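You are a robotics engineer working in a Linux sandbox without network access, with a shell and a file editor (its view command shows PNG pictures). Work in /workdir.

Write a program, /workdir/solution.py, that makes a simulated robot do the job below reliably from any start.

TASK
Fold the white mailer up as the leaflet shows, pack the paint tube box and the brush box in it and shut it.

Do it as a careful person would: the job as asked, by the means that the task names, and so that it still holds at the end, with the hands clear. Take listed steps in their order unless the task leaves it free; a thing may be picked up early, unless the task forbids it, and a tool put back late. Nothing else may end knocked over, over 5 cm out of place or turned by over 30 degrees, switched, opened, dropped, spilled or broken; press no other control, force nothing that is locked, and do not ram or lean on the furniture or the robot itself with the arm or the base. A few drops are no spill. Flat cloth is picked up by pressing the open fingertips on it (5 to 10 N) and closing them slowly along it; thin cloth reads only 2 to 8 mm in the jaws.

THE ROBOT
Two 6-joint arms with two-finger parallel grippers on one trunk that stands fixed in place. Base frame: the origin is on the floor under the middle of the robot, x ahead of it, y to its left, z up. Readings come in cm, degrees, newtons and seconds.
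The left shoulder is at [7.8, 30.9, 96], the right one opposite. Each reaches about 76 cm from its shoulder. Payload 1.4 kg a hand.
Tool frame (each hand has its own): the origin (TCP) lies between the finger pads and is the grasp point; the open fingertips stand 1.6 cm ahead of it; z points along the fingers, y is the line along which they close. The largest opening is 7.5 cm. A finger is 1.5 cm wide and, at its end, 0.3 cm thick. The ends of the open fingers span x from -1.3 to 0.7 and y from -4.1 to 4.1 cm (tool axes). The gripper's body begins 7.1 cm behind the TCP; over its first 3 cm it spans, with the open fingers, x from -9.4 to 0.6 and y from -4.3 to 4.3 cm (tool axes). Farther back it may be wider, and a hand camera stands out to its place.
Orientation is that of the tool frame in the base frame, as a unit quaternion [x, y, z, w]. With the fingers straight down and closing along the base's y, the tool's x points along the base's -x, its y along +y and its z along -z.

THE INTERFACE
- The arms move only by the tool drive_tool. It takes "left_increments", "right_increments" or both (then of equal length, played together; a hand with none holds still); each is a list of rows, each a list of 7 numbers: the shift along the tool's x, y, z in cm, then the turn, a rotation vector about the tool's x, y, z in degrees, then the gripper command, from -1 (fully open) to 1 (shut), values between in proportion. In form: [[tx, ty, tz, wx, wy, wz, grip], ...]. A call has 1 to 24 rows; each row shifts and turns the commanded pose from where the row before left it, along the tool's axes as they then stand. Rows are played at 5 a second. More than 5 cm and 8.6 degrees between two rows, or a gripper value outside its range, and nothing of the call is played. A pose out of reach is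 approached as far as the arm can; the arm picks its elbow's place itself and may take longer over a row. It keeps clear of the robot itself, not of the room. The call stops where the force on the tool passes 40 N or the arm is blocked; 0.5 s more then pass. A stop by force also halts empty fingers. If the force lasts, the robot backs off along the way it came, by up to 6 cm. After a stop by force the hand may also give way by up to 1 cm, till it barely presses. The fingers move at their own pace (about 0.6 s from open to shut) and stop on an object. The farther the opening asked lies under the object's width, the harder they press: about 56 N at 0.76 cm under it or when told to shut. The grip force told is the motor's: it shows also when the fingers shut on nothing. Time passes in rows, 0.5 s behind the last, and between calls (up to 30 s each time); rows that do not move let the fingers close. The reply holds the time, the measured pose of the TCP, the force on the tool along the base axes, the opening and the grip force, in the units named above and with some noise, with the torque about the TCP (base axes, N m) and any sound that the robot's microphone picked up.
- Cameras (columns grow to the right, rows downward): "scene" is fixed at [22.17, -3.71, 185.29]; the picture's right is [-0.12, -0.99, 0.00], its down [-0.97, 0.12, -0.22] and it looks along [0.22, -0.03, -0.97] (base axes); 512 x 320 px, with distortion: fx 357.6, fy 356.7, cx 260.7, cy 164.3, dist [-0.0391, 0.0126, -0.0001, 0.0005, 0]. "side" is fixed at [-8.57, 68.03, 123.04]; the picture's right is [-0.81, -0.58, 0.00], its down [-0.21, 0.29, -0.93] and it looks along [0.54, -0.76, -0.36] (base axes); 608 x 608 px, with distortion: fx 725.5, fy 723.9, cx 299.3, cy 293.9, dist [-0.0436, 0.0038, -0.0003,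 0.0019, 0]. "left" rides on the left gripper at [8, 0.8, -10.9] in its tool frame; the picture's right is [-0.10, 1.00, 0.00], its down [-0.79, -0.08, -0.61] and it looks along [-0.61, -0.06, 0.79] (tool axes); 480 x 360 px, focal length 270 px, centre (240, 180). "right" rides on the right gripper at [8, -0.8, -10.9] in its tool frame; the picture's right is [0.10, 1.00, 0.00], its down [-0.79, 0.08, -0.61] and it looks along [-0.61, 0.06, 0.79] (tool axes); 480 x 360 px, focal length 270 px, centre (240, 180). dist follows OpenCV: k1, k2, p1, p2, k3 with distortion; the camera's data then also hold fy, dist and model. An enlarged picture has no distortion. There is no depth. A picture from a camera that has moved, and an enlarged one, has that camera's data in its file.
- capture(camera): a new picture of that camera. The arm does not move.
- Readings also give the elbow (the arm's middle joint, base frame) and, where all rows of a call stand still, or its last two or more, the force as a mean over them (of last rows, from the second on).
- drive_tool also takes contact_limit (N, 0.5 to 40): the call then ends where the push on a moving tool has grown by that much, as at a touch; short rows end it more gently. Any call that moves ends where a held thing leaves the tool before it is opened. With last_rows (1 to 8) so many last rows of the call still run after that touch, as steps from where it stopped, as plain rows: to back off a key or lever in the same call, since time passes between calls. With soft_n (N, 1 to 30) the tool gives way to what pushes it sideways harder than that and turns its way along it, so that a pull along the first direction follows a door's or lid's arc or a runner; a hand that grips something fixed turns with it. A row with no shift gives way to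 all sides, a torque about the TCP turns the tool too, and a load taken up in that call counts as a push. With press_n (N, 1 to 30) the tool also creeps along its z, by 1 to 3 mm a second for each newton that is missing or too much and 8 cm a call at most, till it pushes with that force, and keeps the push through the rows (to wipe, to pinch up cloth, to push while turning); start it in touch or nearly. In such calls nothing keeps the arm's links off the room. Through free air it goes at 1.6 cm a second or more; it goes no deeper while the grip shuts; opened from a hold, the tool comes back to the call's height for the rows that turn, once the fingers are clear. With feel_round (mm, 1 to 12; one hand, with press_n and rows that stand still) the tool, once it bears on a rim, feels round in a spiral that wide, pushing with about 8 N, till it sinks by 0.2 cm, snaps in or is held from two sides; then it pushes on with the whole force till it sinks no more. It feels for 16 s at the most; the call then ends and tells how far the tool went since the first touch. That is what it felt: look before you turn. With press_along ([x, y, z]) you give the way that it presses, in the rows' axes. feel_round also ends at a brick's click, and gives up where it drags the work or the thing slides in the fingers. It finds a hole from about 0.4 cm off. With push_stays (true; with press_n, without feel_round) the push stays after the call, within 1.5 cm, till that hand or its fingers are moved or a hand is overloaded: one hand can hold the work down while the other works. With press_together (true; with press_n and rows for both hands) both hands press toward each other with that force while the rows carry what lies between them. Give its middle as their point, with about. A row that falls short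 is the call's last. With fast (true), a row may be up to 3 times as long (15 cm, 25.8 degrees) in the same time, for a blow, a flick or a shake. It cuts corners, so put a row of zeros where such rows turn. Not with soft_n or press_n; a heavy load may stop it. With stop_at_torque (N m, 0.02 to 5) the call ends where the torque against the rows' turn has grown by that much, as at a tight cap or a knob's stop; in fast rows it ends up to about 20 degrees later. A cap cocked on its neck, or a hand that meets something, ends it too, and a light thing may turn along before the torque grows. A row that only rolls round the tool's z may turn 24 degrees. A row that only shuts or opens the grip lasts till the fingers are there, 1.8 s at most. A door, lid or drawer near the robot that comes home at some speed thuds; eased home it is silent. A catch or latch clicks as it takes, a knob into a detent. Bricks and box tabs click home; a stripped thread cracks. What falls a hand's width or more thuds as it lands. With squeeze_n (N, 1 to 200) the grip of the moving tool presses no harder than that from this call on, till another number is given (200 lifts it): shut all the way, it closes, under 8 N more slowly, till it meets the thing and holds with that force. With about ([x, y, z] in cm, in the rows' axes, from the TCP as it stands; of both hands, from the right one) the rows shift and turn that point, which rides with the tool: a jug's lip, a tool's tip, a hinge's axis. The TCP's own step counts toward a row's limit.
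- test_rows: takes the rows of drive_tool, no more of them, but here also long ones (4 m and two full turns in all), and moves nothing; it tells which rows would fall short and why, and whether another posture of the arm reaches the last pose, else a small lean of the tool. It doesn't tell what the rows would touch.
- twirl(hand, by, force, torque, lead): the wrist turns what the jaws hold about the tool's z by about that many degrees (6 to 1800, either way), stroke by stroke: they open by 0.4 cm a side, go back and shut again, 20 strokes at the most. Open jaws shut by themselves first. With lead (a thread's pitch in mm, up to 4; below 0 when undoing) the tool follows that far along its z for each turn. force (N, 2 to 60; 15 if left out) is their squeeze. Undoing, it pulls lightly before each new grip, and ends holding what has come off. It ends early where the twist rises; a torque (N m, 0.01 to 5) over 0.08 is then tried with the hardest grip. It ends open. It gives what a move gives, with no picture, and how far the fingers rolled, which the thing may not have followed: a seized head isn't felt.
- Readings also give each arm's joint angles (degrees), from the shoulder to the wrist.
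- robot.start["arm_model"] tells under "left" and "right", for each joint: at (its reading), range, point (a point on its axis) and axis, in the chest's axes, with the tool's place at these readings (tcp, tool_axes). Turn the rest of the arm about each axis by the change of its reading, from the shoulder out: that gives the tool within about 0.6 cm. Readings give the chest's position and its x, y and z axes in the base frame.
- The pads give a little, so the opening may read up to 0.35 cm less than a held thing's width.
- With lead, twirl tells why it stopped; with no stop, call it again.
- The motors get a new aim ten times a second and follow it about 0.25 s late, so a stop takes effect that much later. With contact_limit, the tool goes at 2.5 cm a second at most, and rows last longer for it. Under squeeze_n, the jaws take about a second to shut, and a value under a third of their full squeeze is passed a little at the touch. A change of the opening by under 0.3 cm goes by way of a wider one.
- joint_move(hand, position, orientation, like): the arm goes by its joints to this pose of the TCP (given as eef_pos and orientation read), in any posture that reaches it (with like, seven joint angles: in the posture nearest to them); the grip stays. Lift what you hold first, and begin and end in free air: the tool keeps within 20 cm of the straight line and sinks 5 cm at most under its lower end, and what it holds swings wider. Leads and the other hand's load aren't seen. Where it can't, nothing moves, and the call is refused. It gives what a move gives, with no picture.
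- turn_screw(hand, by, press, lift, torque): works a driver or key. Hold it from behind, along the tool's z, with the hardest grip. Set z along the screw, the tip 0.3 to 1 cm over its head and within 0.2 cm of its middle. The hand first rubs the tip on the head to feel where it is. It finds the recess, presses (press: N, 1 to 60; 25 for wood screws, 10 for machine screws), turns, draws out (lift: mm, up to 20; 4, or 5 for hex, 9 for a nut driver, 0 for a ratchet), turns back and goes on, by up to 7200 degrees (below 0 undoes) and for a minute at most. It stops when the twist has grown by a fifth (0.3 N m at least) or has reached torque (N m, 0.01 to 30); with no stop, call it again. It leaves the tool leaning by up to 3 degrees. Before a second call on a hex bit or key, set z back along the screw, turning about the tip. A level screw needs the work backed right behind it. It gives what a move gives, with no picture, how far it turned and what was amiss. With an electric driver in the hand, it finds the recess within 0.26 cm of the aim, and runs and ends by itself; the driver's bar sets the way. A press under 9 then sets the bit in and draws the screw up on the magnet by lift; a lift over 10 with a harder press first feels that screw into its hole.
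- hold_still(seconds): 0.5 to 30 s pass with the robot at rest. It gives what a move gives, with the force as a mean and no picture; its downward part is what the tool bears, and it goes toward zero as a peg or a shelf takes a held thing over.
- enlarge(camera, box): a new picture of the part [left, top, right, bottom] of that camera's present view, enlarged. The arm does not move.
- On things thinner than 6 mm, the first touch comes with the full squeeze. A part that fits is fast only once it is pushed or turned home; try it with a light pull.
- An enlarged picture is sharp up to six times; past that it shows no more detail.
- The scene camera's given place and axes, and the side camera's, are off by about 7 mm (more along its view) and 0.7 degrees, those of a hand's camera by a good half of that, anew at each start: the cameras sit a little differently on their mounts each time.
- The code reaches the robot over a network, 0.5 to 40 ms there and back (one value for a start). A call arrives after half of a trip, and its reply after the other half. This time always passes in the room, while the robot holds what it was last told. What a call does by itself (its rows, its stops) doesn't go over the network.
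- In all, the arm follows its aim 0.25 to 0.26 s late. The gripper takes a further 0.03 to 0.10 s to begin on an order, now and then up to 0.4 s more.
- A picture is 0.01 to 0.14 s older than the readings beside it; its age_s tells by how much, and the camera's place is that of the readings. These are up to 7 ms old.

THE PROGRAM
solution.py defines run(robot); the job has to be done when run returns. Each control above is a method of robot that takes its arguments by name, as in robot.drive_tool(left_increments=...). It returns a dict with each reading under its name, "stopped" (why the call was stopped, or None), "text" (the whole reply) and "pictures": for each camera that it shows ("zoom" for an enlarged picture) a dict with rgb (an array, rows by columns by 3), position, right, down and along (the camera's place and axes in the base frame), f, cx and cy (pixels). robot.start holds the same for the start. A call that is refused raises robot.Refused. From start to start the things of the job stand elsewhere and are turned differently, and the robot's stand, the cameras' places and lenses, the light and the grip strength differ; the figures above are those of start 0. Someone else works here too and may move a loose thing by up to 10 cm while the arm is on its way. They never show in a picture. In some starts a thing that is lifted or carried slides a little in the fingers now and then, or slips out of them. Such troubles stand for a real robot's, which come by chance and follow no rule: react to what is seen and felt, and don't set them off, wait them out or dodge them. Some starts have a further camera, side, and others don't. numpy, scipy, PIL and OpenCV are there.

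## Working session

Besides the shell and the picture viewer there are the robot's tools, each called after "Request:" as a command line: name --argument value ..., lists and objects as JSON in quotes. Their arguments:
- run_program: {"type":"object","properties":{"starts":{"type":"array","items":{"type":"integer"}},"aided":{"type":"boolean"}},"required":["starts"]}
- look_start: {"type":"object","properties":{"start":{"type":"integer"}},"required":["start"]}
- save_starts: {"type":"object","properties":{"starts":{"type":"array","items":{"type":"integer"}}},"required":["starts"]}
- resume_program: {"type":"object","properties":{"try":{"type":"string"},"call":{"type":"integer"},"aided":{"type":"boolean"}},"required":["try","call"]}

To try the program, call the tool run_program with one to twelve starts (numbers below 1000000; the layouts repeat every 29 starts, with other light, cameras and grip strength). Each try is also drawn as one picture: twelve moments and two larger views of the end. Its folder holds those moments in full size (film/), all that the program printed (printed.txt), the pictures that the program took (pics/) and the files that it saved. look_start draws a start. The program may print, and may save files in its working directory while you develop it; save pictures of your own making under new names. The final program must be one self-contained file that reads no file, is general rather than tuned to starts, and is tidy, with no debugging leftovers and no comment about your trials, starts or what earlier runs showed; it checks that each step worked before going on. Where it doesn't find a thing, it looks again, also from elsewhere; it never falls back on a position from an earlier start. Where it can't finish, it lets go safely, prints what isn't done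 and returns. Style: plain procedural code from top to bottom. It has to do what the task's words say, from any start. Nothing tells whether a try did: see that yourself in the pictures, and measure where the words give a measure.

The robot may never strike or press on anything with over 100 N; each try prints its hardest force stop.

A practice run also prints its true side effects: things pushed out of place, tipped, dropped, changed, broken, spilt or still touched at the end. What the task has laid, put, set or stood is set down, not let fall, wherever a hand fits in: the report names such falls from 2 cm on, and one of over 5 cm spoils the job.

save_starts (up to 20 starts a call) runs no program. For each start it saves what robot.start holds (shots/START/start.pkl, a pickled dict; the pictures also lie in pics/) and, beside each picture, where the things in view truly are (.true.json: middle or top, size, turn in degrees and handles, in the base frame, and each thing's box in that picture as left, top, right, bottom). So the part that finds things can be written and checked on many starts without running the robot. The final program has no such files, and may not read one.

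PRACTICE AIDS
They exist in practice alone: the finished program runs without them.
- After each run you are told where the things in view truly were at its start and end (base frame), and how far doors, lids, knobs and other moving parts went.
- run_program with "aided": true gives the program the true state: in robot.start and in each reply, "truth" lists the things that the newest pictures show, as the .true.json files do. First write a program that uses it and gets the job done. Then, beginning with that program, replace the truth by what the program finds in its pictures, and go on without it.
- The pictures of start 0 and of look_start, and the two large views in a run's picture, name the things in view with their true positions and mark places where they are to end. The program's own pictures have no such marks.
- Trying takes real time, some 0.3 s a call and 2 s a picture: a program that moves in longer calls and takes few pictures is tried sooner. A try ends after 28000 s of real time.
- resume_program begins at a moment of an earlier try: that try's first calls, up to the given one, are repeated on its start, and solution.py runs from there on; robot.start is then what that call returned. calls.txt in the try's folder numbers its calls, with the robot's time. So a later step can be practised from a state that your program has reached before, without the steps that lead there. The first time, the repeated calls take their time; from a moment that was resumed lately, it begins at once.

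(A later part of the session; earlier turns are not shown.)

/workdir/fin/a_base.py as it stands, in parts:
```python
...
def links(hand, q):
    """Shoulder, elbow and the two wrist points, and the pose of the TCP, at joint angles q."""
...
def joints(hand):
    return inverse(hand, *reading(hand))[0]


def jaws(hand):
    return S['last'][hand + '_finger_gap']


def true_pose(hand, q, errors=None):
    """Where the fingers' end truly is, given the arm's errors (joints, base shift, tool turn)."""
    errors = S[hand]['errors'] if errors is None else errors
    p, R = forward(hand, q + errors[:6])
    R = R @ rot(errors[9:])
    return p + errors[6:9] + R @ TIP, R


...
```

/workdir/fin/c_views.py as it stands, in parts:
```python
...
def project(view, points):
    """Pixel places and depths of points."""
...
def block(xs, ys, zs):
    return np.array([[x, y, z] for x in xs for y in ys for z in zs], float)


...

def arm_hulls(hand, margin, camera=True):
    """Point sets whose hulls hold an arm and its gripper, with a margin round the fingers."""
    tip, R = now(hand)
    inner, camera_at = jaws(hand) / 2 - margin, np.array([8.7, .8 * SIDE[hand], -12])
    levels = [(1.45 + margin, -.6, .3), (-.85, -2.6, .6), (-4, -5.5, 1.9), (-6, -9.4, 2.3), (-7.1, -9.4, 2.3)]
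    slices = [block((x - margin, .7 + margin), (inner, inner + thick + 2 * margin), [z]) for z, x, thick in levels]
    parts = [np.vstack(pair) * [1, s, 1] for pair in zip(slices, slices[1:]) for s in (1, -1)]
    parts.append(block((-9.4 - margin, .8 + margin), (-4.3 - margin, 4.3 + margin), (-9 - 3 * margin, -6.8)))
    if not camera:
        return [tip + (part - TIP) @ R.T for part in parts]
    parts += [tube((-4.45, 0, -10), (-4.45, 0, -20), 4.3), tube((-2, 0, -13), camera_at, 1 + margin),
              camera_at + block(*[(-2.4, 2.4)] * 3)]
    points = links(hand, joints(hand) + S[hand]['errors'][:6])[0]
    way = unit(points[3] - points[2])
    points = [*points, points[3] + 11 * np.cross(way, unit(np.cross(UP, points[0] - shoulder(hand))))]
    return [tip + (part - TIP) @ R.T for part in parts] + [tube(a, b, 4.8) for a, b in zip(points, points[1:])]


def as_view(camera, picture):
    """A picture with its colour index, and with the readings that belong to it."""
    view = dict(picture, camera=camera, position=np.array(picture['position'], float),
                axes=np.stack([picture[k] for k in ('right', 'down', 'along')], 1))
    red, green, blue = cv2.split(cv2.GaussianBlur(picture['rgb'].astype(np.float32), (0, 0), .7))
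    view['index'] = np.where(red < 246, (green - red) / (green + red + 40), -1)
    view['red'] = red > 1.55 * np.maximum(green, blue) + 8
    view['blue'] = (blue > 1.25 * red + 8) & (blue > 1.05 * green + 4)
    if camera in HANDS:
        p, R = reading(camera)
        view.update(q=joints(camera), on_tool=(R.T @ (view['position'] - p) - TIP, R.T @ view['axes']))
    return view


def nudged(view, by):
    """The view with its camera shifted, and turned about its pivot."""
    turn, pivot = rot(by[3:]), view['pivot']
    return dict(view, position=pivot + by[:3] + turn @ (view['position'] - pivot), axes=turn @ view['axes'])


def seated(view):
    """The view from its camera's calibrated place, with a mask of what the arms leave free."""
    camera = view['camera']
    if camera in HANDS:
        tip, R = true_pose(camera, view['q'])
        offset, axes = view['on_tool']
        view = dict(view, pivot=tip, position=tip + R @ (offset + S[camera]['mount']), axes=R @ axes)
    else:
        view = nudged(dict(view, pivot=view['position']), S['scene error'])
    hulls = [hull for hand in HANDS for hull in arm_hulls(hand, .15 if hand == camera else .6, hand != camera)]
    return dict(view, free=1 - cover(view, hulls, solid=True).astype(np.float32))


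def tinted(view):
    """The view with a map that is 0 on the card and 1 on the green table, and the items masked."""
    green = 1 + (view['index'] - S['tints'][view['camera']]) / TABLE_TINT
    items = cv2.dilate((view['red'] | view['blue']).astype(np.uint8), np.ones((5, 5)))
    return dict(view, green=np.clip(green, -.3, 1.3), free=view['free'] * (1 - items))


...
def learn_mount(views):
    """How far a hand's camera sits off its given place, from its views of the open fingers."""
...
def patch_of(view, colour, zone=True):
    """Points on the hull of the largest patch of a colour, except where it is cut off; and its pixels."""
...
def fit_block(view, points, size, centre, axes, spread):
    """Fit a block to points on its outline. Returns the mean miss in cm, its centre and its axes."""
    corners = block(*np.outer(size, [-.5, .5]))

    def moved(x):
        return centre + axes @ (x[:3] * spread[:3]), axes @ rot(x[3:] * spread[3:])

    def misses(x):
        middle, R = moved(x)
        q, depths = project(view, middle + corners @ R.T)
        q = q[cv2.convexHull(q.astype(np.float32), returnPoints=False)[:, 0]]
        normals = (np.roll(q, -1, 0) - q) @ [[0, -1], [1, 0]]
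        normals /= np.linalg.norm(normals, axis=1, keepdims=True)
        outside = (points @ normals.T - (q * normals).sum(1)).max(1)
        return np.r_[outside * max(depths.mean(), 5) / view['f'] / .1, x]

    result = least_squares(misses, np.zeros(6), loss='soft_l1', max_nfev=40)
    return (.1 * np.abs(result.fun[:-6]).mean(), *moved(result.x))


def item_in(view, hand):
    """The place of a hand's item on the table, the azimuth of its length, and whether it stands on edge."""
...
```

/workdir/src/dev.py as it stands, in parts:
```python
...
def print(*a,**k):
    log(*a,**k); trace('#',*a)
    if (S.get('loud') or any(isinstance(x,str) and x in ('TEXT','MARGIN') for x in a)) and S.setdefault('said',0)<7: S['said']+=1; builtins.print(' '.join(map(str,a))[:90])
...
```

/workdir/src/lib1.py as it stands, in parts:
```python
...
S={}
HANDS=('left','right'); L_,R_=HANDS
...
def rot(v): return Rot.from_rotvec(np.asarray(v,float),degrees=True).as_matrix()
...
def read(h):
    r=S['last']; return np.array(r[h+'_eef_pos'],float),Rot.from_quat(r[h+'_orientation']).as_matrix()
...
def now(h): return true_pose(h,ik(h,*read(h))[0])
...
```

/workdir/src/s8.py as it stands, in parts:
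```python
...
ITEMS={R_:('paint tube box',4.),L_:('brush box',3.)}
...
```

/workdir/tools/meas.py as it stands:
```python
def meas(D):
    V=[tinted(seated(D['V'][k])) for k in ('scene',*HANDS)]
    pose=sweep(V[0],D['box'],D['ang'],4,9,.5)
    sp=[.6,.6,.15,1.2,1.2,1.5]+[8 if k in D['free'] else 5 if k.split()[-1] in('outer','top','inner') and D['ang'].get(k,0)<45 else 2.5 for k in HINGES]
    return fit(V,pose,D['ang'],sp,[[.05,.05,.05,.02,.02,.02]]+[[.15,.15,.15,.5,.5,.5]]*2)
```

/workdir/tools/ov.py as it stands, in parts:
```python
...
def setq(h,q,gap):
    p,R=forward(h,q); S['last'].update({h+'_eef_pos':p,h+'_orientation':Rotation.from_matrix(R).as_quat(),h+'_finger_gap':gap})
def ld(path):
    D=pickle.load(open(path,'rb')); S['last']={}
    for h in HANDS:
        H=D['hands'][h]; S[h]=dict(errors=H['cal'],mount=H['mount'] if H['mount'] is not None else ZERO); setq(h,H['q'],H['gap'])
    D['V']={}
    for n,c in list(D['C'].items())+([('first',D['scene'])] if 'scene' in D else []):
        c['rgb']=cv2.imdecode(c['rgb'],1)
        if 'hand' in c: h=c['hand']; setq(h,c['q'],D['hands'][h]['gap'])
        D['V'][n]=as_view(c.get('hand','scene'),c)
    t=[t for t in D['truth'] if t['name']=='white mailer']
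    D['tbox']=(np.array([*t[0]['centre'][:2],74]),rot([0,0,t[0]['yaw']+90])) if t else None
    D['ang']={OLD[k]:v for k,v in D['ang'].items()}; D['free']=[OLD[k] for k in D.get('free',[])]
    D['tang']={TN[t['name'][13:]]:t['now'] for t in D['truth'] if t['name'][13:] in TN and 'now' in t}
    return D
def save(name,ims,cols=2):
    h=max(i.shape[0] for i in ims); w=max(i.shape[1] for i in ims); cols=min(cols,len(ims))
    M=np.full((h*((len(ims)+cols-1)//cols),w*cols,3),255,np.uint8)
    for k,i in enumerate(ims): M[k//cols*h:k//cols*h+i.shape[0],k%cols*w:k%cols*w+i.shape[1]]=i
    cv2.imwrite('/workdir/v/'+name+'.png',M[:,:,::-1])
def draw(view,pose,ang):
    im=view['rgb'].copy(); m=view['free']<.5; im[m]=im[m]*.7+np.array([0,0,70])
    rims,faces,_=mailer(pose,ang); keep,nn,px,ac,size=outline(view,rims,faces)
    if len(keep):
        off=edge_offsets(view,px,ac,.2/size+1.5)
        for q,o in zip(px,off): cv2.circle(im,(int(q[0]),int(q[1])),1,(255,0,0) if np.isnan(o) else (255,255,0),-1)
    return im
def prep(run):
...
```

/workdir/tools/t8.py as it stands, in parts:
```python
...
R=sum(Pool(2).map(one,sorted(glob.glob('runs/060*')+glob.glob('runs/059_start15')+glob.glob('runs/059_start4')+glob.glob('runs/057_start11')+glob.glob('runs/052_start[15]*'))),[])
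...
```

```bash
cd /workdir; cat tools/t8.py tools/t2.py tools/t6.py; ls runs/060_start0 | head -70; ls runs | tail -30
```

```text
exec(open('/workdir/tools/ov.py').read())
from multiprocessing import Pool
def one(run):
    prep(run); out=[]
    for f in sorted(glob.glob(run+'/d*_item_*.pkl')):
        D=ld(f); h=D['hand']; t=[t for t in D['truth'] if t['name']==ITEMS[h]['name']]
        if not t: continue
        t=t[0]; r=item_in(seated(D['V'][h if 'lost' not in f else 'scene']),h)
        out.append(('near',f,None if r is None else [*(rot([0,0,-r[1]])[:2,:2]@(r[0]-t['centre'][:2])),(r[1]-t['yaw']+90)%180-90,r[2]!=(t['tilt']>45)]))
    for f in sorted(glob.glob(run+'/d*_carried*.pkl')):
        D=ld(f); h={'l':LEFT,'r':RIGHT}[f[-5]]; t=[t for t in D['truth'] if t['name']==ITEMS[h]['name']][0]; v=seated(D['V'][h]); tip,R=now(h)
        L,W,T=ITEMS[h]['size']; st=jaws(h)<2; size=(L,T,W) if st else (L,W,T); ax=R@pointing(0,24,180).T
        c=tip+ax[:,2]*(size[2]/2-(W-2.2 if st else .55)); pts,_=patch_of(v,ITEMS[h]['colour'])
        m,c2,ax2=fit_block(v,pts,size,c,ax,np.array([1,.15,.4,2,8,2.]))
        out.append(('held',f,[*(D['tbox'][1].T@(c2-t['centre'])),m,rvec(ax.T@ax2)[1]]))
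    # calibration without truth
    D=ld(glob.glob(run+'/d*_start.pkl')[0]); home=D['box']; old={h:dict(ld(glob.glob(run+'/d*_flat.pkl')[0])['hands'][h]) for h in HANDS}
    D=ld(glob.glob(run+'/d*_start.pkl')[0]); S['scene error']=np.zeros(6); v=tinted(seated(D['V']['scene']))
    rough=fit([v],sweep(v,home,{},3,3,.5),{},[1,1,0,0,0,3]+[0]*16,[[0,0,1,0,0,0]])[0]
    D=ld(glob.glob(run+'/d*_calib.pkl')[0]); V=list(D['V'].values()); t0=time.time()
    for h in HANDS: learn_mount([v for v in V if v['camera']==h])
    pose,n=learn_arms(V,rough); e=[]
    for f in sorted(glob.glob(run+'/d*.pkl'))[6::3]:
        H=pickle.load(open(f,'rb'))['hands']
        for h in HANDS: e.append((true_pose(h,H[h]['q'])[0]-pose[0])@pose[1]-(true_pose(h,H[h]['q'],old[h]['cal'])[0]-home[0])@home[1])
    print(run[5:],n,'rough',rough[0][:2]-home[0][:2],'pose',pose[0][:2]-home[0][:2],'%.1f'%rvec(pose[1]@home[1].T)[2],'vs old max',np.abs(e).max(0),'mount',max(np.abs(S[h]['mount']-old[h]['mount']).max() for h in HANDS).round(2),'t %.0f'%(time.time()-t0),{k:round(float(v),3) for k,v in S['tints'].items()})
    return out
R=sum(Pool(2).map(one,sorted(glob.glob('runs/060*')+glob.glob('runs/059_start15')+glob.glob('runs/059_start4')+glob.glob('runs/057_start11')+glob.glob('runs/052_start[15]*'))),[])
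for k in ('near','held'):
    e=np.array([r[2] for r in R if r[0]==k and r[2] is not None]); print(k,len(e),e.mean(0),np.abs(e).max(0))
for r in R:
    if r[2] is None or max(np.abs(r[2][:2]))>.5 or r[0]=='near' and r[2][3]: print(r[1],np.array(r[2]))
exec(open('/workdir/tools/ov.py').read())
from multiprocessing import Pool
cv2.setNumThreads(1)
exec(open('/workdir/tools/meas.py').read())
def one(run):
    prep(run); out=[]
    for f in sorted(glob.glob(run+'/d*.pkl')):
        tag=f.split('/')[-1][5:-4]
        if tag.startswith(('item','start','calib')) or TAGS and not any(tag.startswith(t) for t in TAGS): continue
        D=ld(f)
        if D['tbox'] is None: continue
        t=time.time(); pose,ang,cams,ma,ba=meas(D); t=time.time()-t
        tag=re.sub('[LRlr]$','',tag) if tag[:4] in('fear','bear','wing','carr') else tag
        if tag=='held' and len(D['free']): tag='held2'
        o,R=D['tbox']; e=[*(R.T@(pose[0]-o))[:2],rvec(pose[1]@R.T)[2]]
        out.append((tag,f,e,{k:ang[k]-D['tang'][k] for k in D['free'] if k in D['tang']},ma,ba,t))
    return out
TAGS=sys.argv[2:]
runs=sorted(r for p in sys.argv[1].split(',') for r in glob.glob('runs/'+p+'*') if '058_start4' not in r)
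R=sum(Pool(2).map(one,runs),[]); pickle.dump(R,open('/tmp/t2.pkl','wb'))
for tag in dict.fromkeys(r[0] for r in R):
    T=[r for r in R if r[0]==tag]; e=np.array([r[2] for r in T]); A={}
    for r in T:
        for k,v in r[3].items(): A.setdefault(re.sub('left |right ','',k),[]).append(v)
    print('%-8s'%tag,len(T),'mean',e.mean(0),'max',np.abs(e).max(0),' '.join('%s %.0f..%.0f'%(k,min(v),max(v)) for k,v in A.items()),'| ma %.0f ba %.1f'%(min(r[4] for r in T),max(r[5] for r in T)))
print('time',np.mean([r[6] for r in R]))
for r in R:
    if max(np.abs(r[2])/[.35,.35,2])>1 or any(abs(v)>(5 if 'ear' not in k and 'wing' not in k else 12) for k,v in r[3].items()): print(r[1][5:-4],np.array(r[2]),{k:round(v) for k,v in r[3].items()},'%.0f %.0f'%r[4:6])
exec(open('/workdir/tools/ov.py').read())
import json
for i in range(20):
    s=pickle.load(open(f'shots/{i}/start.pkl','rb')); S['last']=s; S['tints']={}; S['scene error']=np.zeros(6)
    for h in HANDS: S[h]=dict(errors=np.zeros(12),mount=ZERO)
    T={t['name']:t for t in (lambda j:j if isinstance(j,list) else j['things'])(json.load(open(glob.glob(f'shots/{i}/pics/*scene.true.json')[0])))}
    t0=time.time(); v=seated(as_view('scene',s['pictures']['scene'])); learn_tint([v]); g=tinted(v)
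    pose=sweep(g,(np.array([42,0,74.]),np.eye(3)),{},26,60,1); 
    pose,_,_,ma,ba=fit([g],pose,{},[1,1,0,0,0,3]+[0]*16,[[0,0,1,0,0,0]])
    t=T['white mailer']; out='%d tint %.3f e %s %.1f ma %.0f ba %.0f t %.1f'%(i,S['tints']['scene'],pose[0][:2]-t['centre'][:2],rvec(pose[1])[2]-t['yaw']-90,ma,ba,time.time()-t0)
    for h in HANDS:
        r=item_in(v,h); t=T.get(ITEMS[h]['name'])
        out+=' | '+('none' if r is None else 'no truth' if t is None else '%s %.0f %s'%(r[0]-t['centre'][:2],(r[1]-t['yaw']+90)%180-90,r[2]))
    print(out)
calls.txt
ck_bear.pkl
ck_close.pkl
ck_crease.pkl
ck_ears2.pkl
ck_fear.pkl
ck_front.pkl
ck_lid_up.pkl
ck_over.pkl
ck_pack.pkl
ck_park.pkl
ck_scoop.pkl
ck_side1.pkl
ck_side2.pkl
ck_start.pkl
ck_swap.pkl
ck_tuck.pkl
ck_wings.pkl
ck_zfold.pkl
d003_start.pkl
d011_calib.pkl
d014_item_near.pkl
d022_item_parked.pkl
d024_item_near.pkl
d032_item_parked.pkl
d035_flat.pkl
d046_held.pkl
d053_down.pkl
d061_free.pkl
d068_gripped.pkl
d085_regrip.pkl
d096_creased.pkl
d111_front.pkl
d124_fearL.pkl
d135_bearL.pkl
d142_under.pkl
d156_swapped.pkl
d161_station2.pkl
d172_fearR.pkl
d183_bearR.pkl
d190_under.pkl
d205_tray.pkl
d208_item_near.pkl
d214_carriedl.pkl
d221_item_near.pkl
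d227_carriedr.pkl
d234_packed.pkl
d238_lid.pkl
d244_held.pkl
d256_wingR.pkl
d262_lid.pkl
d268_held.pkl
d279_wingL.pkl
d286_rim.pkl
d295_bent.pkl
d303_knee.pkl
d322_closed.pkl
d333_shut.pkl
film
film.png
log.txt
pics
printed.txt
solution.py
trace.txt
056_start0
056_start11
056_start15
056_start2
056_start4
056_start7
057_start0
057_start11
057_start15
057_start2
057_start4
057_start7
058_start0
058_start11
058_start15
058_start2
058_start4
058_start7
059_start0
059_start11
059_start15
059_start2
059_start4
059_start7
060_start0
060_start11
060_start2
060_start3
060_start7
060_start9
```

```bash
cd /workdir; export OMP_NUM_THREADS=1; cat > tools/t9.py <<'E'
exec(open('/workdir/tools/ov.py').read())
for run in sys.argv[1:]:
    run='runs/'+run; prep(run)
    D=ld(glob.glob(run+'/d*_start.pkl')[0]); home=D['box']; old={h:dict(ld(glob.glob(run+'/d*_flat.pkl')[0])['hands'][h]) for h in HANDS}
    D=ld(glob.glob(run+'/d*_calib.pkl')[0]); V=list(D['V'].values())
    for h in HANDS: learn_mount([v for v in V if v['camera']==h])
    print(run,S['tints']); ims=[]
    for v in V:
        v=tinted(seated(v)); r=fit([v],home,{},np.zeros(22),[[1,1,1,4,4,4]]); v2=nudged(v,r[2][0]); r2=fit([v2],home,{},np.zeros(22),[[.3,.3,.3,1,1,1]])
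        print(v['camera'],r[2][0],'%.0f %.0f'%r[3:],r2[2][0],'%.0f %.0f'%r2[3:]); ims.append(cv2.resize(draw(v2,home,{}),None,fx=.75,fy=.75,interpolation=cv2.INTER_AREA))
    save('a',ims,3)
E
python3 tools/t9.py 060_start0 060_start3
```

```text
runs/060_start0 {'scene': np.float32(0.060266472), 'left': np.float32(0.039285667), 'right': np.float32(0.063339524)}
left [ 0.27  0.94 -0.45  1.34  3.01 -0.12] 33 0 [ 0.02 -0.   -0.01 -0.    0.1  -0.01] 33 0
left [-0.    0.96 -0.57  1.22  1.21 -0.41] 16 0 [ 0.01  0.   -0.01  0.01  0.07  0.  ] 16 0
left [ 0.13  0.3  -0.35  0.52  2.53 -0.68] 76 0 [ 0.   -0.   -0.01 -0.01 -0.    0.  ] 76 0
right [-0.09 -0.31 -0.22 -0.3   1.09 -2.23] 24 0 [ 0.   -0.   -0.    0.01  0.02 -0.  ] 24 0
right [-0.27 -0.13 -0.21 -0.19 -0.11 -1.78] 11 0 [-0.   -0.   -0.01  0.03 -0.01 -0.04] 10 0
right [-0.11 -0.01 -0.09 -0.2   1.27 -1.36] 66 0 [-0.    0.   -0.    0.   -0.   -0.01] 67 0
runs/060_start3 {'scene': np.float32(0.07347772), 'left': np.float32(0.04125622), 'right': np.float32(0.053822342)}
left [ 0.1   0.09 -0.21  1.67 -0.8  -2.29] 44 0 [ 0.   -0.    0.   -0.   -0.   -0.01] 44 0
left [-0.1  -0.05 -0.25  1.23 -1.01 -1.18] 24 0 [-0.01 -0.01 -0.   -0.01 -0.02 -0.01] 24 0
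left [-0.04 -0.08 -0.29  1.98 -1.43 -1.76] 86 0 [ 0.   -0.    0.    0.   -0.   -0.01] 87 0
right [ 0.12  0.17 -0.26 -0.94 -1.07 -3.19] 30 0 [-0.01  0.    0.   -0.01 -0.02 -0.01] 30 0
right [-0.16  0.33 -0.09 -0.37 -0.58 -3.42] 11 0 [-0.01  0.   -0.01  0.   -0.03 -0.05] 11 0
right [-0.23  0.34 -0.21 -1.65 -1.23 -2.48] 80 0 [-0.    0.    0.   -0.   -0.   -0.01] 80 0
```

View /workdir/v/a.png

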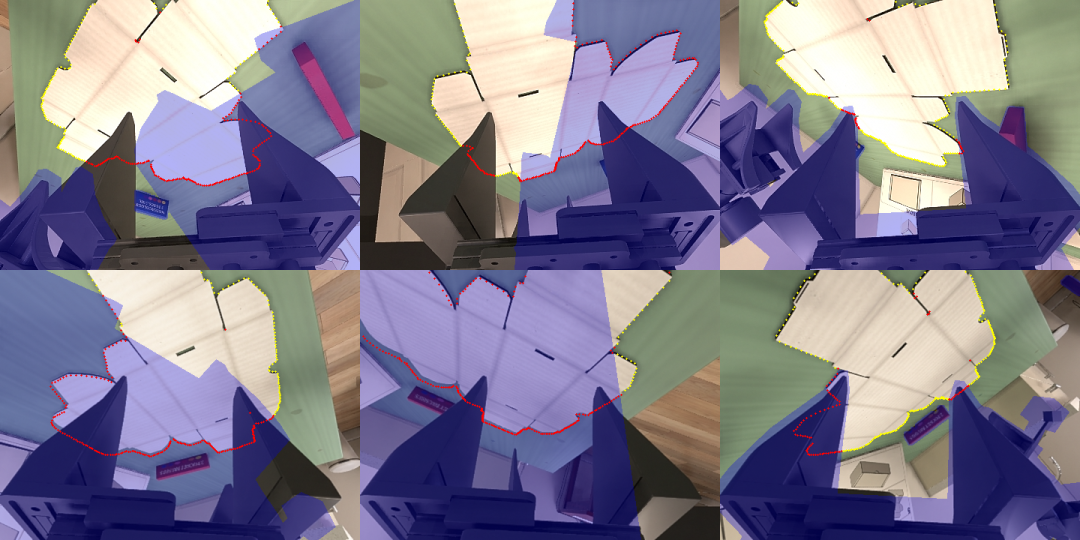

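```bash
cd /workdir; export OMP_NUM_THREADS=1; python3 - <<'E'
p='fin/c_views.py'; s=open(p).read()
s=s.replace('''def arm_hulls(hand, margin, camera=True):''','''def arm_hulls(hand, q, gap, margin, camera=True):''')
s=s.replace('''    tip, R = now(hand)
    inner, camera_at = jaws(hand) / 2 - margin,''','''    tip, R = true_pose(hand, q)
    inner, camera_at = gap / 2 - margin,''')
s=s.replace("links(hand, joints(hand) + S[hand]['errors'][:6])[0]","links(hand, q + S[hand]['errors'][:6])[0]")
s=s.replace('''                axes=np.stack([picture[k] for k in ('right', 'down', 'along')], 1))
''','''                axes=np.stack([picture[k] for k in ('right', 'down', 'along')], 1),
                arms={hand: (joints(hand), jaws(hand)) for hand in HANDS})
''')
s=s.replace('''    hulls = [hull for hand in HANDS for hull in arm_hulls(hand, .15 if hand == camera else .6, hand != camera)]
''','''    hulls = [hull for hand, arm in view['arms'].items()
             for hull in arm_hulls(hand, *arm, .15 if hand == camera else .6, hand != camera)]
''')
open(p,'w').write(s)
p='tools/ov.py'; s=open(p).read()
s=s.replace('''        if 'hand' in c: h=c['hand']; setq(h,c['q'],D['hands'][h]['gap'])
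''','''        if 'hand' in c: h=c['hand']; setq(h,c['q'],D['hands'][h]['gap'])
        if n[-1] in '012':
            for h in HANDS: setq(h,D['C'][h+n[-1]]['q'],7.5)
''')
open(p,'w').write(s)
E
python3 tools/t9.py 060_start0 060_start3; python3 tools/t8.py
```

```text
runs/060_start0 {'scene': np.float32(0.060266472), 'left': np.float32(0.037616044), 'right': np.float32(0.064350784)}
left [ 0.23  0.96 -0.46  1.21  2.77 -0.11] 61 0 [ 0.    0.   -0.   -0.01  0.01 -0.01] 60 0
left [ 0.03  0.79 -0.95  1.53  2.67 -0.18] 84 0 [-0.   -0.   -0.   -0.01 -0.01  0.  ] 84 0
left [ 0.12  0.3  -0.35  0.51  2.49 -0.68] 76 0 [ 0.    0.   -0.   -0.01  0.   -0.  ] 76 0
right [-0.13 -0.34 -0.24 -0.18  0.87 -2.23] 52 0 [ 0.   -0.   -0.    0.01 -0.    0.  ] 52 0
right [-0.19 -0.14 -0.37 -0.27  0.9  -1.92] 71 0 [-0.    0.   -0.01  0.01 -0.   -0.01] 71 0
right [-0.1  -0.   -0.09 -0.2   1.28 -1.37] 66 0 [-0.  0. -0. -0. -0. -0.] 66 0
runs/060_start3 {'scene': np.float32(0.07347772), 'left': np.float32(0.03914423), 'right': np.float32(0.05396028)}
left [ 0.04  0.11 -0.2   1.59 -1.09 -2.28] 72 0 [ 0.   -0.   -0.   -0.   -0.   -0.01] 72 0
left [-0.06  0.01 -0.24  1.22 -0.8  -1.19] 85 0 [-0. -0. -0.  0. -0. -0.] 85 0
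left [-0.04 -0.07 -0.29  1.97 -1.43 -1.76] 86 0 [ 0.   -0.    0.    0.   -0.   -0.01] 86 0
right [-0.15  0.19 -0.19 -0.83 -2.65 -3.23] 81 0 [-0.    0.    0.   -0.01 -0.01 -0.01] 81 0
right [-0.34  0.28  0.03  0.23 -1.97 -3.44] 74 0 [-0.   -0.   -0.    0.   -0.01 -0.  ] 74 0
right [-0.23  0.34 -0.21 -1.65 -1.23 -2.48] 80 0 [-0.    0.    0.   -0.   -0.01 -0.01] 80 0
052_start11 3 rough [0.26 0.44] pose [-0.55  0.4 ] 0.7 vs old max [0.11 0.13 0.18] mount 0.0 t 4 {'scene': 0.05, 'left': 0.054, 'right': 0.061}
052_start13 3 rough [-0.56 -0.11] pose [-1.03  0.08] 0.4 vs old max [0.11 0.07 0.16] mount 0.0 t 4 {'scene': 0.067, 'left': 0.056, 'right': 0.061}
059_start15 3 rough [0.41 0.67] pose [0.06 0.15] -0.3 vs old max [0.17 0.09 0.17] mount 0.0 t 5 {'scene': 0.053, 'left': 0.06, 'right': 0.057}
059_start4 3 rough [-1.21  0.06] pose [-0.32  0.17] -0.1 vs old max [0.11 0.1  0.14] mount 0.0 t 2 {'scene': 0.048, 'left': 0.018, 'right': 0.06}
060_start2 3 rough [-0.3  -0.77] pose [-1.09 -0.41] -0.4 vs old max [0.09 0.07 0.15] mount 0.0 t 3 {'scene': 0.029, 'left': 0.042, 'right': 0.063}
060_start3 3 rough [-0.05 -1.  ] pose [ 0.29 -0.11] 0.6 vs old max [0.17 0.11 0.12] mount 0.0 t 4 {'scene': 0.073, 'left': 0.039, 'right': 0.054}
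052_start5 3 rough [-0.94 -1.11] pose [ 0.09 -0.3 ] -0.5 vs old max [0.11 0.07 0.14] mount 0.0 t 4 {'scene': 0.063, 'left': 0.032, 'right': 0.042}
057_start11 3 rough [0.26 0.43] pose [-0.52  0.39] 0.7 vs old max [0.11 0.15 0.18] mount 0.0 t 5 {'scene': 0.05, 'left': 0.054, 'right': 0.061}
060_start0 3 rough [0.65 1.09] pose [-0.56  0.47] 1.0 vs old max [0.09 0.1  0.14] mount 0.0 t 3 {'scene': 0.06, 'left': 0.038, 'right': 0.064}
060_start11 3 rough [0.26 0.43] pose [-0.52  0.35] 0.7 vs old max [0.1  0.17 0.19] mount 0.0 t 4 {'scene': 0.05, 'left': 0.054, 'right': 0.061}
060_start7 3 rough [ 1.2  -0.59] pose [-0.32 -0.26] -0.9 vs old max [0.18 0.13 0.29] mount 0.0 t 4 {'scene': 0.058, 'left': 0.058, 'right': 0.061}
060_start9 3 rough [ 0.45 -0.5 ] pose [0.41 0.22] 0.6 vs old max [0.13 0.06 0.21] mount 0.0 t 4 {'scene': 0.049, 'left': 0.045, 'right': 0.045}
near 74 [-0.33 -0.07 -0.02  0.01] [11.22  0.66  1.21  1.  ]
held 22 [-0.04  0.03  0.08  0.02 -0.39] [0.41 0.9  0.4  0.04 7.25]
runs/052_start11/d013_item_park.pkl [-0.66  0.09 -0.06  0.  ]
runs/052_start11/d014_item_park.pkl [-0.56 -0.54  0.12  0.  ]
runs/052_start11/d022_item_parked.pkl [-0.55 -0.07 -0.17  0.  ]
runs/052_start11/d023_item_parked.pkl [-0.73 -0.46 -0.54  0.  ]
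runs/052_start11/d204_item_pack.pkl [-1.4  -0.65 -0.62  0.  ]
runs/052_start11/d211_carriedl.pkl [-0.15 -0.51  0.3   0.01 -0.04]
runs/052_start5/d013_item_park.pkl [-1.21  0.17  0.23  0.  ]
runs/052_start5/d022_item_parked.pkl [-0.89  0.36 -0.04  0.  ]
runs/052_start5/d023_item_parked.pkl [-0.51 -0.14  0.23  0.  ]
runs/052_start5/d204_item_pack.pkl [-1.41  0.54 -0.19  0.  ]
runs/052_start5/d205_item_pack.pkl [-0.62 -0.36 -0.32  0.  ]
runs/052_start5/d220_carriedr.pkl [ 0.03  0.9  -0.4   0.03 -5.68]
runs/057_start11/d014_item_near.pkl [-0.56  0.17 -0.05  0.  ]
runs/057_start11/d024_item_near.pkl [-0.78 -0.62  0.02  0.  ]
runs/057_start11/d032_item_parked.pkl [-0.79 -0.41 -0.33  0.  ]
runs/057_start11/d214_item_near.pkl [-0.55  0.25 -0.15  0.  ]
runs/057_start11/d226_item_near.pkl [11.22 -0.36 -0.36  1.  ]
runs/057_start11/d239_item_near.pkl [-1.41 -0.58 -0.28  0.  ]
runs/059_start15/d032_item_parked.pkl [-1.23 -0.24 -0.35  0.  ]
runs/059_start15/d247_item_near.pkl [-0.61  0.21  0.29  0.  ]
runs/059_start15/d260_item_near.pkl [-0.95 -0.31  0.06  0.  ]
runs/059_start4/d014_item_near.pkl [-0.52  0.06  0.33  0.  ]
runs/059_start4/d216_item_near.pkl [-0.98  0.39  0.81  0.  ]
runs/060_start0/d208_item_near.pkl [-1.05  0.21  0.39  0.  ]
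runs/060_start0/d221_item_near.pkl [-0.57 -0.32 -0.2   0.  ]
runs/060_start11/d014_item_near.pkl [-0.7   0.18 -0.02  0.  ]
runs/060_start11/d024_item_near.pkl [-0.59 -0.59 -0.1   0.  ]
runs/060_start11/d032_item_parked.pkl [-0.82 -0.36 -0.41  0.  ]
runs/060_start11/d242_item_near.pkl [-1.48 -0.63 -0.57  0.  ]
runs/060_start2/d014_item_near.pkl [-1.38 -0.34 -0.33  0.  ]
runs/060_start2/d022_item_parked.pkl [-0.99  0.29 -0.86  0.  ]
runs/060_start2/d024_item_near.pkl [ 2.74  0.27 -0.19  0.  ]
runs/060_start3/d014_item_near.pkl [-0.65 -0.22  0.22  0.  ]
runs/060_start3/d022_item_parked.pkl [-0.81  0.   -0.09  0.  ]
runs/060_start3/d213_item_near.pkl [-0.87  0.24  0.24  0.  ]
runs/060_start3/d226_item_near.pkl [-1.09 -0.5  -0.19  0.  ]
runs/060_start3/d235_item_near.pkl [-0.92 -0.4   0.13  0.  ]
runs/060_start7/d014_item_near.pkl [-0.52 -0.03  0.73  0.  ]
runs/060_start7/d022_item_parked.pkl [-0.35  0.52  0.4   0.  ]
runs/060_start7/d222_item_near.pkl [-1.13  0.66  0.33  0.  ]
runs/060_start7/d241_carriedr.pkl [ 0.11  0.55 -0.23  0.02 -1.86]
runs/060_start9/d014_item_near.pkl [-1.22 -0.01 -0.16  0.  ]
runs/060_start9/d022_item_parked.pkl [-1.16  0.27  0.14  0.  ]
runs/060_start9/d227_item_near.pkl [-1.11  0.35  0.26  0.  ]
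```

```bash
cd /workdir; grep "in hand" runs/060*/log.txt | cut -c1-60; cat > tools/t10.py <<'E'
exec(open('/workdir/tools/ov.py').read())
ims=[]
for f in sys.argv[1:]:
    f=glob.glob('runs/'+f+'*')[0]; prep(f.rsplit('/',1)[0]); D=ld(f); h=D['hand']; v=seated(D['V'][h]); im=v['rgb'].copy()
    t=[t for t in D['truth'] if t['name']==ITEMS[h]['name']][0]; L,W,T=ITEMS[h]['size']; size=(L,T,W) if t['tilt']>45 else (L,W,T)
    for q in project(v,t['centre']+block(*np.outer(size,[-.5,.5]))@rot([0,0,t['yaw']]).T)[0]: cv2.circle(im,(int(q[0]),int(q[1])),3,(255,255,0),-1)
    for q in patch_of(v,ITEMS[h]['colour'])[0]: cv2.circle(im,(int(q[0]),int(q[1])),1,(0,255,0),-1)
    ims.append(cv2.resize(im,None,fx=.7,fy=.7,interpolation=cv2.INTER_AREA)); print(f,t['centre'],now(h)[0],item_in(v,h))
save('a',ims,3)
E
OMP_NUM_THREADS=1 python3 tools/t10.py 060_start0/d208 060_start11/d242 060_start2/d024 057_start11/d226 060_start9/d014 060_start7/d222
```

```text
runs/060_start0/log.txt:in hand 0.13286362242011343
runs/060_start0/log.txt:in hand -0.19110803264632278
runs/060_start11/log.txt:in hand -0.14621668375421482
runs/060_start11/log.txt:in hand -0.8344707330258136
runs/060_start3/log.txt:in hand -0.12163043512884225
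runs/060_start3/log.txt:in hand -0.5990554771721736
runs/060_start7/log.txt:in hand -0.6543157083108606
runs/060_start7/log.txt:in hand -0.033289335558451094
runs/060_start9/log.txt:in hand -0.10281883801093904
runs/060_start9/log.txt:in hand -0.10441154355613674
runs/060_start0/d208_item_near.pkl [53.9, 35.0, 75.5] [53.88 35.09 81.9 ] (array([52.85, 35.2 ]), np.float64(0.3878178438273636), True)
runs/060_start11/d242_item_near.pkl [54.5, -35.6, 76.0] [ 54.31 -35.41  82.8 ] (array([ 53.01, -36.22]), np.float64(-0.5681121077660407), True)
runs/060_start2/d024_item_near.pkl [59.6, -8.8, 76.0] [60.02 -8.75 83.95] (array([62.07, -7.58]), np.float64(20.808612148741574), True)
runs/057_start11/d226_item_near.pkl [45.6, 22.2, 74.6] [45.53 22.54 81.77] (array([45.64, 33.43]), np.float64(91.63907848475753), True)
runs/060_start9/d014_item_near.pkl [59.4, 22.3, 75.5] [59.41 22.28 81.99] (array([58.34, 22.9 ]), np.float64(-30.158791718524434), True)
runs/060_start7/d222_item_near.pkl [50.1, 38.4, 75.5] [50.02 38.37 81.91] (array([48.97, 39.05]), np.float64(0.3303814740289255), True)
```

View /workdir/v/a.png

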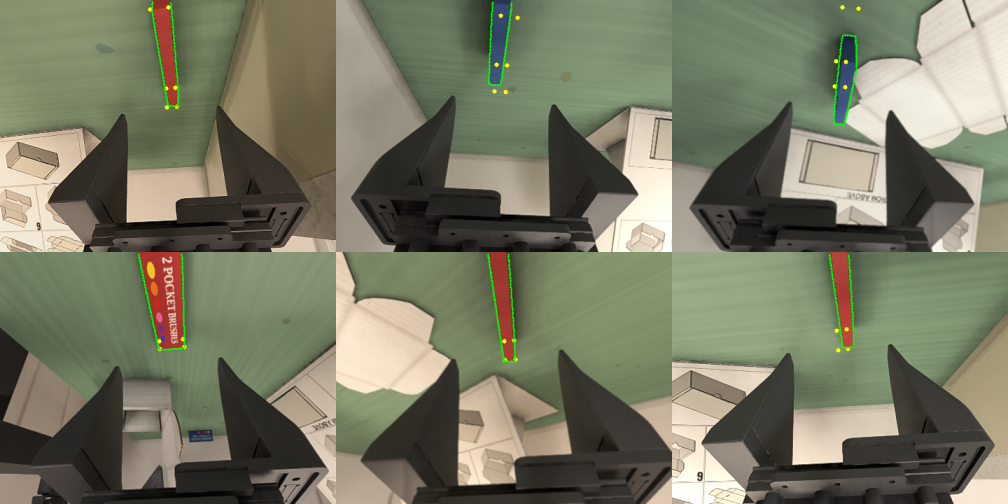

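```bash
cd /workdir; cat > tools/t10.py <<'E'
exec(open('/workdir/tools/ov.py').read())
ims=[]
for f in sys.argv[1:]:
    f=glob.glob('runs/'+f+'*')[0]; prep(f.rsplit('/',1)[0]); D=ld(f); h=D['hand']; v=seated(D['V'][h]); im=cv2.resize(v['rgb'],None,fx=2,fy=2,interpolation=cv2.INTER_CUBIC)
    t=[t for t in D['truth'] if t['name']==ITEMS[h]['name']][0]; L,W,T=ITEMS[h]['size']; size=(L,T,W) if t['tilt']>45 else (L,W,T)
    for q in project(v,t['centre']+block(*np.outer(size,[-.5,.5]))@rot([0,0,t['yaw']]).T)[0]*2: cv2.circle(im,(int(q[0]),int(q[1])),3,(255,255,0),-1)
    for q in patch_of(v,ITEMS[h]['colour'])[0]*2: cv2.circle(im,(int(q[0]),int(q[1])),1,(0,255,0),-1)
    r=item_in(v,h)
    for q in project(v,[*r[0],74+size[2]/2]+block(*np.outer(size,[-.5,.5]))@rot([0,0,r[1]]).T)[0]*2: cv2.circle(im,(int(q[0]),int(q[1])),3,(0,255,255),-1)
    ims.append(im[:360,330:630]); print(f,t,now(h)[0],r)
save('a',ims,3)
E
OMP_NUM_THREADS=1 python3 tools/t10.py 060_start0/d208 060_start9/d014 060_start7/d222; cat runs/060_start2/log.txt | cut -c1-150 | head -30
```

```text
runs/060_start0/d208_item_near.pkl {'name': 'brush box', 'centre': [53.9, 35.0, 75.5], 'size': [12.0, 3.0, 1.2], 'yaw': 0.0, 'tilt': 90, 'foot_top_z': [74.0, 77.0]} [53.88 35.09 81.9 ] (array([52.85, 35.2 ]), np.float64(0.3878178438273636), True)
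runs/060_start9/d014_item_near.pkl {'name': 'brush box', 'centre': [59.4, 22.3, 75.5], 'size': [12.0, 3.0, 1.2], 'yaw': -30.0, 'tilt': 90, 'foot_top_z': [74.0, 77.0]} [59.41 22.28 81.99] (array([58.34, 22.9 ]), np.float64(-30.158791718524434), True)
runs/060_start7/d222_item_near.pkl {'name': 'brush box', 'centre': [50.1, 38.4, 75.5], 'size': [12.0, 3.0, 1.2], 'yaw': 0.0, 'tilt': 90, 'foot_top_z': [74.0, 77.0]} [50.02 38.37 81.91] (array([48.97, 39.05]), np.float64(0.3303814740289255), True)
mount left (array([-0.4, -0.4,  0.4]), np.float64(0.27906905455088804))
calib left [-0.8  0.2 -0.4 -1.4  4.4  3.5] (314, 0.9936305732484076)
calib left [ 0.4  0.2  0.1 -0.5  0.2  0.2] (282, 0.9893617021276596)
calib left [ 0.1 -0.3  0.2 -0.1 -0.  -0.4] (298, 0.9932885906040269)
mount right (array([ 0.2, -0.1,  0. ]), np.float64(0.19644733218729016))
calib right [ 1.  -1.1 -0.6 -2.7  0.9  6. ] (302, 1.0)
calib right [-0.1  0.4 -0.4 -0.5  0.3  0.6] (251, 1.0)
calib right [-0.1  0.2  0.2  0.3 -0.7  0.3] (276, 1.0)
== start at call 11, t=9
parked (array([54. , 41.5]), 1.0, True)
parked (array([ 54.2, -35.8]), 0.0, True)
== park at call 31, t=39
scoop side -1 {'right': -3, 'left': 12}
35 flat  @48.6 7.9 74.1 y-21 t0
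38 down l tip [ 1.5 18.   0.3] err [-0.1  0.2 -0.1] F [2 0 0] g 3.05
38 down r tip [  1.8 -17.8   0.2] err [ 0.1  0.  -0.1] F [-2 -1  2] g 3.06
39 in l tip [ 1.7 16.9  0.2] err [ 0.  -0.3 -0.1] F [0 2 0] g 3.05
39 in r tip [  1.6 -17.    0.2] err [ 0.   0.3 -0. ] F [-1 -4  2] g 3.06
42 scooped r tip [  2.3 -14.4   0.9] err [0.2 0.1 0.4] F [0 0 1] g 0.0
TEXT SCOOP MISSED
48 flat  @48.5 7.5 74.2 y-21 t0
51 down l tip [ 1.4 17.7  0.1] err [-0.3 -0.1 -0.2] F [-1  1  1] g 3.05
51 down r tip [  1.9 -17.9   0.1] err [ 0.3 -0.  -0.1] F [1 0 5] g 2.98
52 in l tip [ 1.4 17.1  0.2] err [-0.2 -0.2 -0.1] F [-1  2  1] g 3.05
52 in r tip [  1.7 -16.9   0.2] err [ 0.   0.4 -0. ] F [-1 -3  1] g 3.03
54 TEXT ['stopped in row 8 (right hand): the force on the tool passed its limit at 40 N (the readings are from after the']
54 STOP l tip [ 1.7 16.5  0.5] err [ 0.1 -0.8  0.1] F [-1  0  1] g 3.04
54 STOP r tip [  2.9 -14.2   1.9] err [ 0.8 -0.6  0.4] F [ 0  0 -1] g 3.01
STOP cmd [np.float64(1.4832548634385097)]
56 stop Rin=2 Rout=4 Rtop=3 @49.0 9.3 74.4 y-23 t2
```

View /workdir/v/a.png

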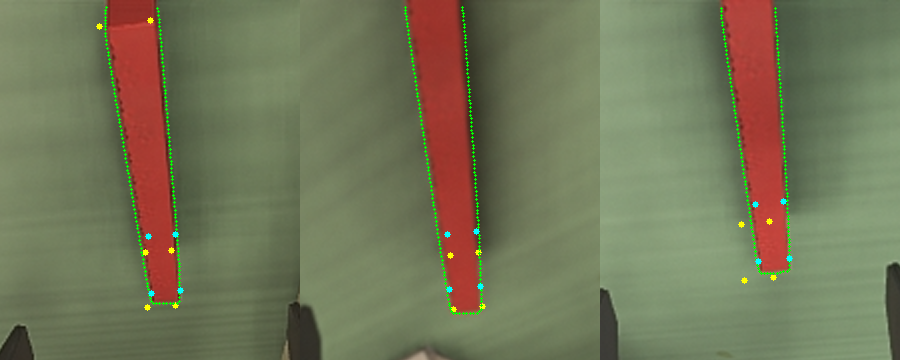

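```bash
cd /workdir; export OMP_NUM_THREADS=1; python3 - <<'E'
p='fin/c_views.py'; s=open(p).read()
s=s.replace('''    corners = block(*np.outer(size, [-.5, .5]))
''','''    corners = block(*np.outer(size, [-.5, .5]))
    pixel = max(project(view, centre)[1], 5) / view['f']
''')
s=s.replace('''        q, depths = project(view, middle + corners @ R.T)
''','''        q = project(view, middle + corners @ R.T)[0]
''')
s=s.replace("outside * max(depths.mean(), 5) / view['f'] / .1","(outside - .5) * pixel / .1")
open(p,'w').write(s)
E
python3 tools/t8.py | tail -n +13; python3 tools/t6.py
```

```text
near 74 [-0.   -0.08 -0.02  0.01] [11.52  0.65  1.34  1.  ]
held 22 [-0.17  0.09 -0.12  0.02 -0.95] [0.71 1.07 0.93 0.03 7.28]
runs/052_start11/d014_item_park.pkl [-0.39 -0.54  0.1   0.  ]
runs/052_start11/d023_item_parked.pkl [-0.8  -0.45 -0.39  0.  ]
runs/052_start11/d204_item_pack.pkl [-1.04 -0.65 -0.61  0.  ]
runs/052_start11/d211_carriedl.pkl [-0.17 -0.65  0.17  0.02 -0.46]
runs/052_start11/d219_carriedr.pkl [-0.1   0.6  -0.5   0.03  1.21]
runs/052_start13/d218_carriedr.pkl [-0.61  0.38 -0.03  0.02 -5.32]
runs/052_start5/d204_item_pack.pkl [-0.74  0.52 -0.19  0.  ]
runs/052_start5/d205_item_pack.pkl [-0.55 -0.36 -0.38  0.  ]
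runs/052_start5/d220_carriedr.pkl [-0.71  1.07 -0.64  0.02 -6.15]
runs/057_start11/d022_item_parked.pkl [ 0.56  0.19 -0.11  0.  ]
runs/057_start11/d024_item_near.pkl [-0.5  -0.62  0.01  0.  ]
runs/057_start11/d032_item_parked.pkl [-0.85 -0.4  -0.15  0.  ]
runs/057_start11/d226_item_near.pkl [11.52 -0.35 -0.5   1.  ]
runs/057_start11/d239_item_near.pkl [-1.14 -0.58 -0.3   0.  ]
runs/057_start11/d232_carriedl.pkl [-0.13 -0.53  0.24  0.02  0.55]
runs/059_start15/d032_item_parked.pkl [-0.98 -0.23 -0.37  0.  ]
runs/059_start15/d260_item_near.pkl [-0.87 -0.3   0.05  0.  ]
runs/059_start15/d253_carriedl.pkl [-0.22 -0.56 -0.14  0.01  0.05]
runs/059_start4/d235_carriedr.pkl [-0.11  0.54 -0.24  0.02 -2.92]
runs/060_start0/d227_carriedr.pkl [-0.43  0.52 -0.04  0.01 -7.28]
runs/060_start11/d022_item_parked.pkl [ 0.54  0.12 -0.06  0.  ]
runs/060_start11/d024_item_near.pkl [-0.29 -0.58 -0.11  0.  ]
runs/060_start11/d032_item_parked.pkl [-0.89 -0.35 -0.26  0.  ]
runs/060_start11/d242_item_near.pkl [-1.12 -0.63 -0.56  0.  ]
runs/060_start11/d235_carriedl.pkl [-0.26 -0.57  0.18  0.01 -0.09]
runs/060_start11/d248_carriedr.pkl [-0.17  0.72 -0.93  0.03  6.34]
runs/060_start2/d014_item_near.pkl [-1.37 -0.34 -0.5   0.  ]
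runs/060_start2/d024_item_near.pkl [2.92 0.28 0.02 0.  ]
runs/060_start3/d226_item_near.pkl [-0.71 -0.49 -0.22  0.  ]
runs/060_start7/d022_item_parked.pkl [-0.36  0.51  0.35  0.  ]
runs/060_start7/d222_item_near.pkl [-0.48  0.65  0.33  0.  ]
runs/060_start7/d241_carriedr.pkl [ 0.08  0.79 -0.46  0.02 -2.2 ]
runs/060_start9/d014_item_near.pkl [-0.54 -0.03 -0.16  0.  ]
runs/060_start9/d246_carriedr.pkl [-0.66  0.56 -0.39  0.02 -5.92]
0 tint 0.060 e [0.66 1.12] 0.7 ma 91 ba 0 t 7.2 | [1.05 1.35] -0 True | [1.24 0.98] -2 True
1 tint 0.049 e [0.2  0.56] -0.4 ma 116 ba 0 t 6.4 | [0.63 0.35] 0 True | [0.53 0.39] -1 True
2 tint 0.028 e [-0.32 -0.87] 0.1 ma 107 ba 0 t 6.2 | [-0.15 -0.64] -0 True | [-0.46 -1.1 ] -1 True
3 tint 0.072 e [-0.19 -0.98] 0.3 ma 115 ba 0 t 6.4 | [ 0.09 -1.07] 0 True | [ 0.09 -0.88] -1 True
4 tint 0.048 e [-1.17 -0.  ] -0.5 ma 105 ba 0 t 6.2 | [-1.07 -0.04] -0 True | [-1.27  0.13] -1 True
5 tint 0.062 e [-1.03 -1.02] 0.1 ma 118 ba 0 t 6.0 | [-0.33 -0.95] 1 True | [-0.19 -1.48] -1 True
6 tint 0.049 e [-1.16  0.63] -0.1 ma 107 ba 0 t 6.5 | [-0.42  0.4 ] -1 True | [-0.53  0.01] -2 True
7 tint 0.060 e [ 1.07 -0.67] -0.5 ma 102 ba 0 t 7.4 | none | [ 1.08 -0.66] -3 True
8 tint 0.051 e [ 0.27 -0.88] -0.1 ma 104 ba 0 t 7.2 | [ 0.51 -0.96] -1 True | [ 0.3  -0.87] -0 True
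9 tint 0.052 e [ 0.38 -0.59] 0.5 ma 117 ba 0 t 7.8 | [ 0.53 -0.21] 1 True | [ 0.76 -0.31] 1 True
10 tint 0.054 e [-1.04  0.72] 0.0 ma 102 ba 0 t 7.9 | [-0.5   1.05] 1 True | [-0.17  0.83] -1 True
11 tint 0.050 e [0.21 0.45] 0.5 ma 116 ba 0 t 7.7 | [1.   0.73] 1 True | [1.24 0.15] 0 True
12 tint 0.050 e [-0.11 -0.26] -0.6 ma 116 ba 0 t 7.1 | [ 0.37 -0.58] -0 True | [ 0.03 -0.48] -2 True
13 tint 0.067 e [-0.63 -0.13] 0.1 ma 108 ba 0 t 7.0 | [-0.51 -0.14] -0 True | [-0.45 -0.2 ] -1 True
14 tint 0.052 e [-1.82 -0.59] 0.4 ma 118 ba 0 t 7.1 | [-1.47  0.15] -0 True | [-1.4 -0.2] 1 True
15 tint 0.056 e [0.3  0.51] 0.1 ma 96 ba 0 t 6.8 | [0.56 0.71] -0 True | [0.67 1.03] -1 True
16 tint 0.048 e [ 0.3  -0.86] -0.5 ma 118 ba 0 t 6.0 | [ 0.19 -1.34] -1 True | [ 0.15 -0.65] -1 True
17 tint 0.049 e [-1.16 -0.03] -0.2 ma 111 ba 0 t 5.8 | [-1.27  0.14] -1 True | [-1.02  0.29] -1 True
18 tint 0.050 e [-0.29 -0.18] -0.4 ma 102 ba 0 t 5.8 | [-0.39 -0.31] 0 True | [-0.29  0.03] -4 True
19 tint 0.062 e [-0.09  1.58] -1.4 ma 90 ba 0 t 5.6 | [0.82 2.19] -0 True | [0.24 1.29] -5 True
```

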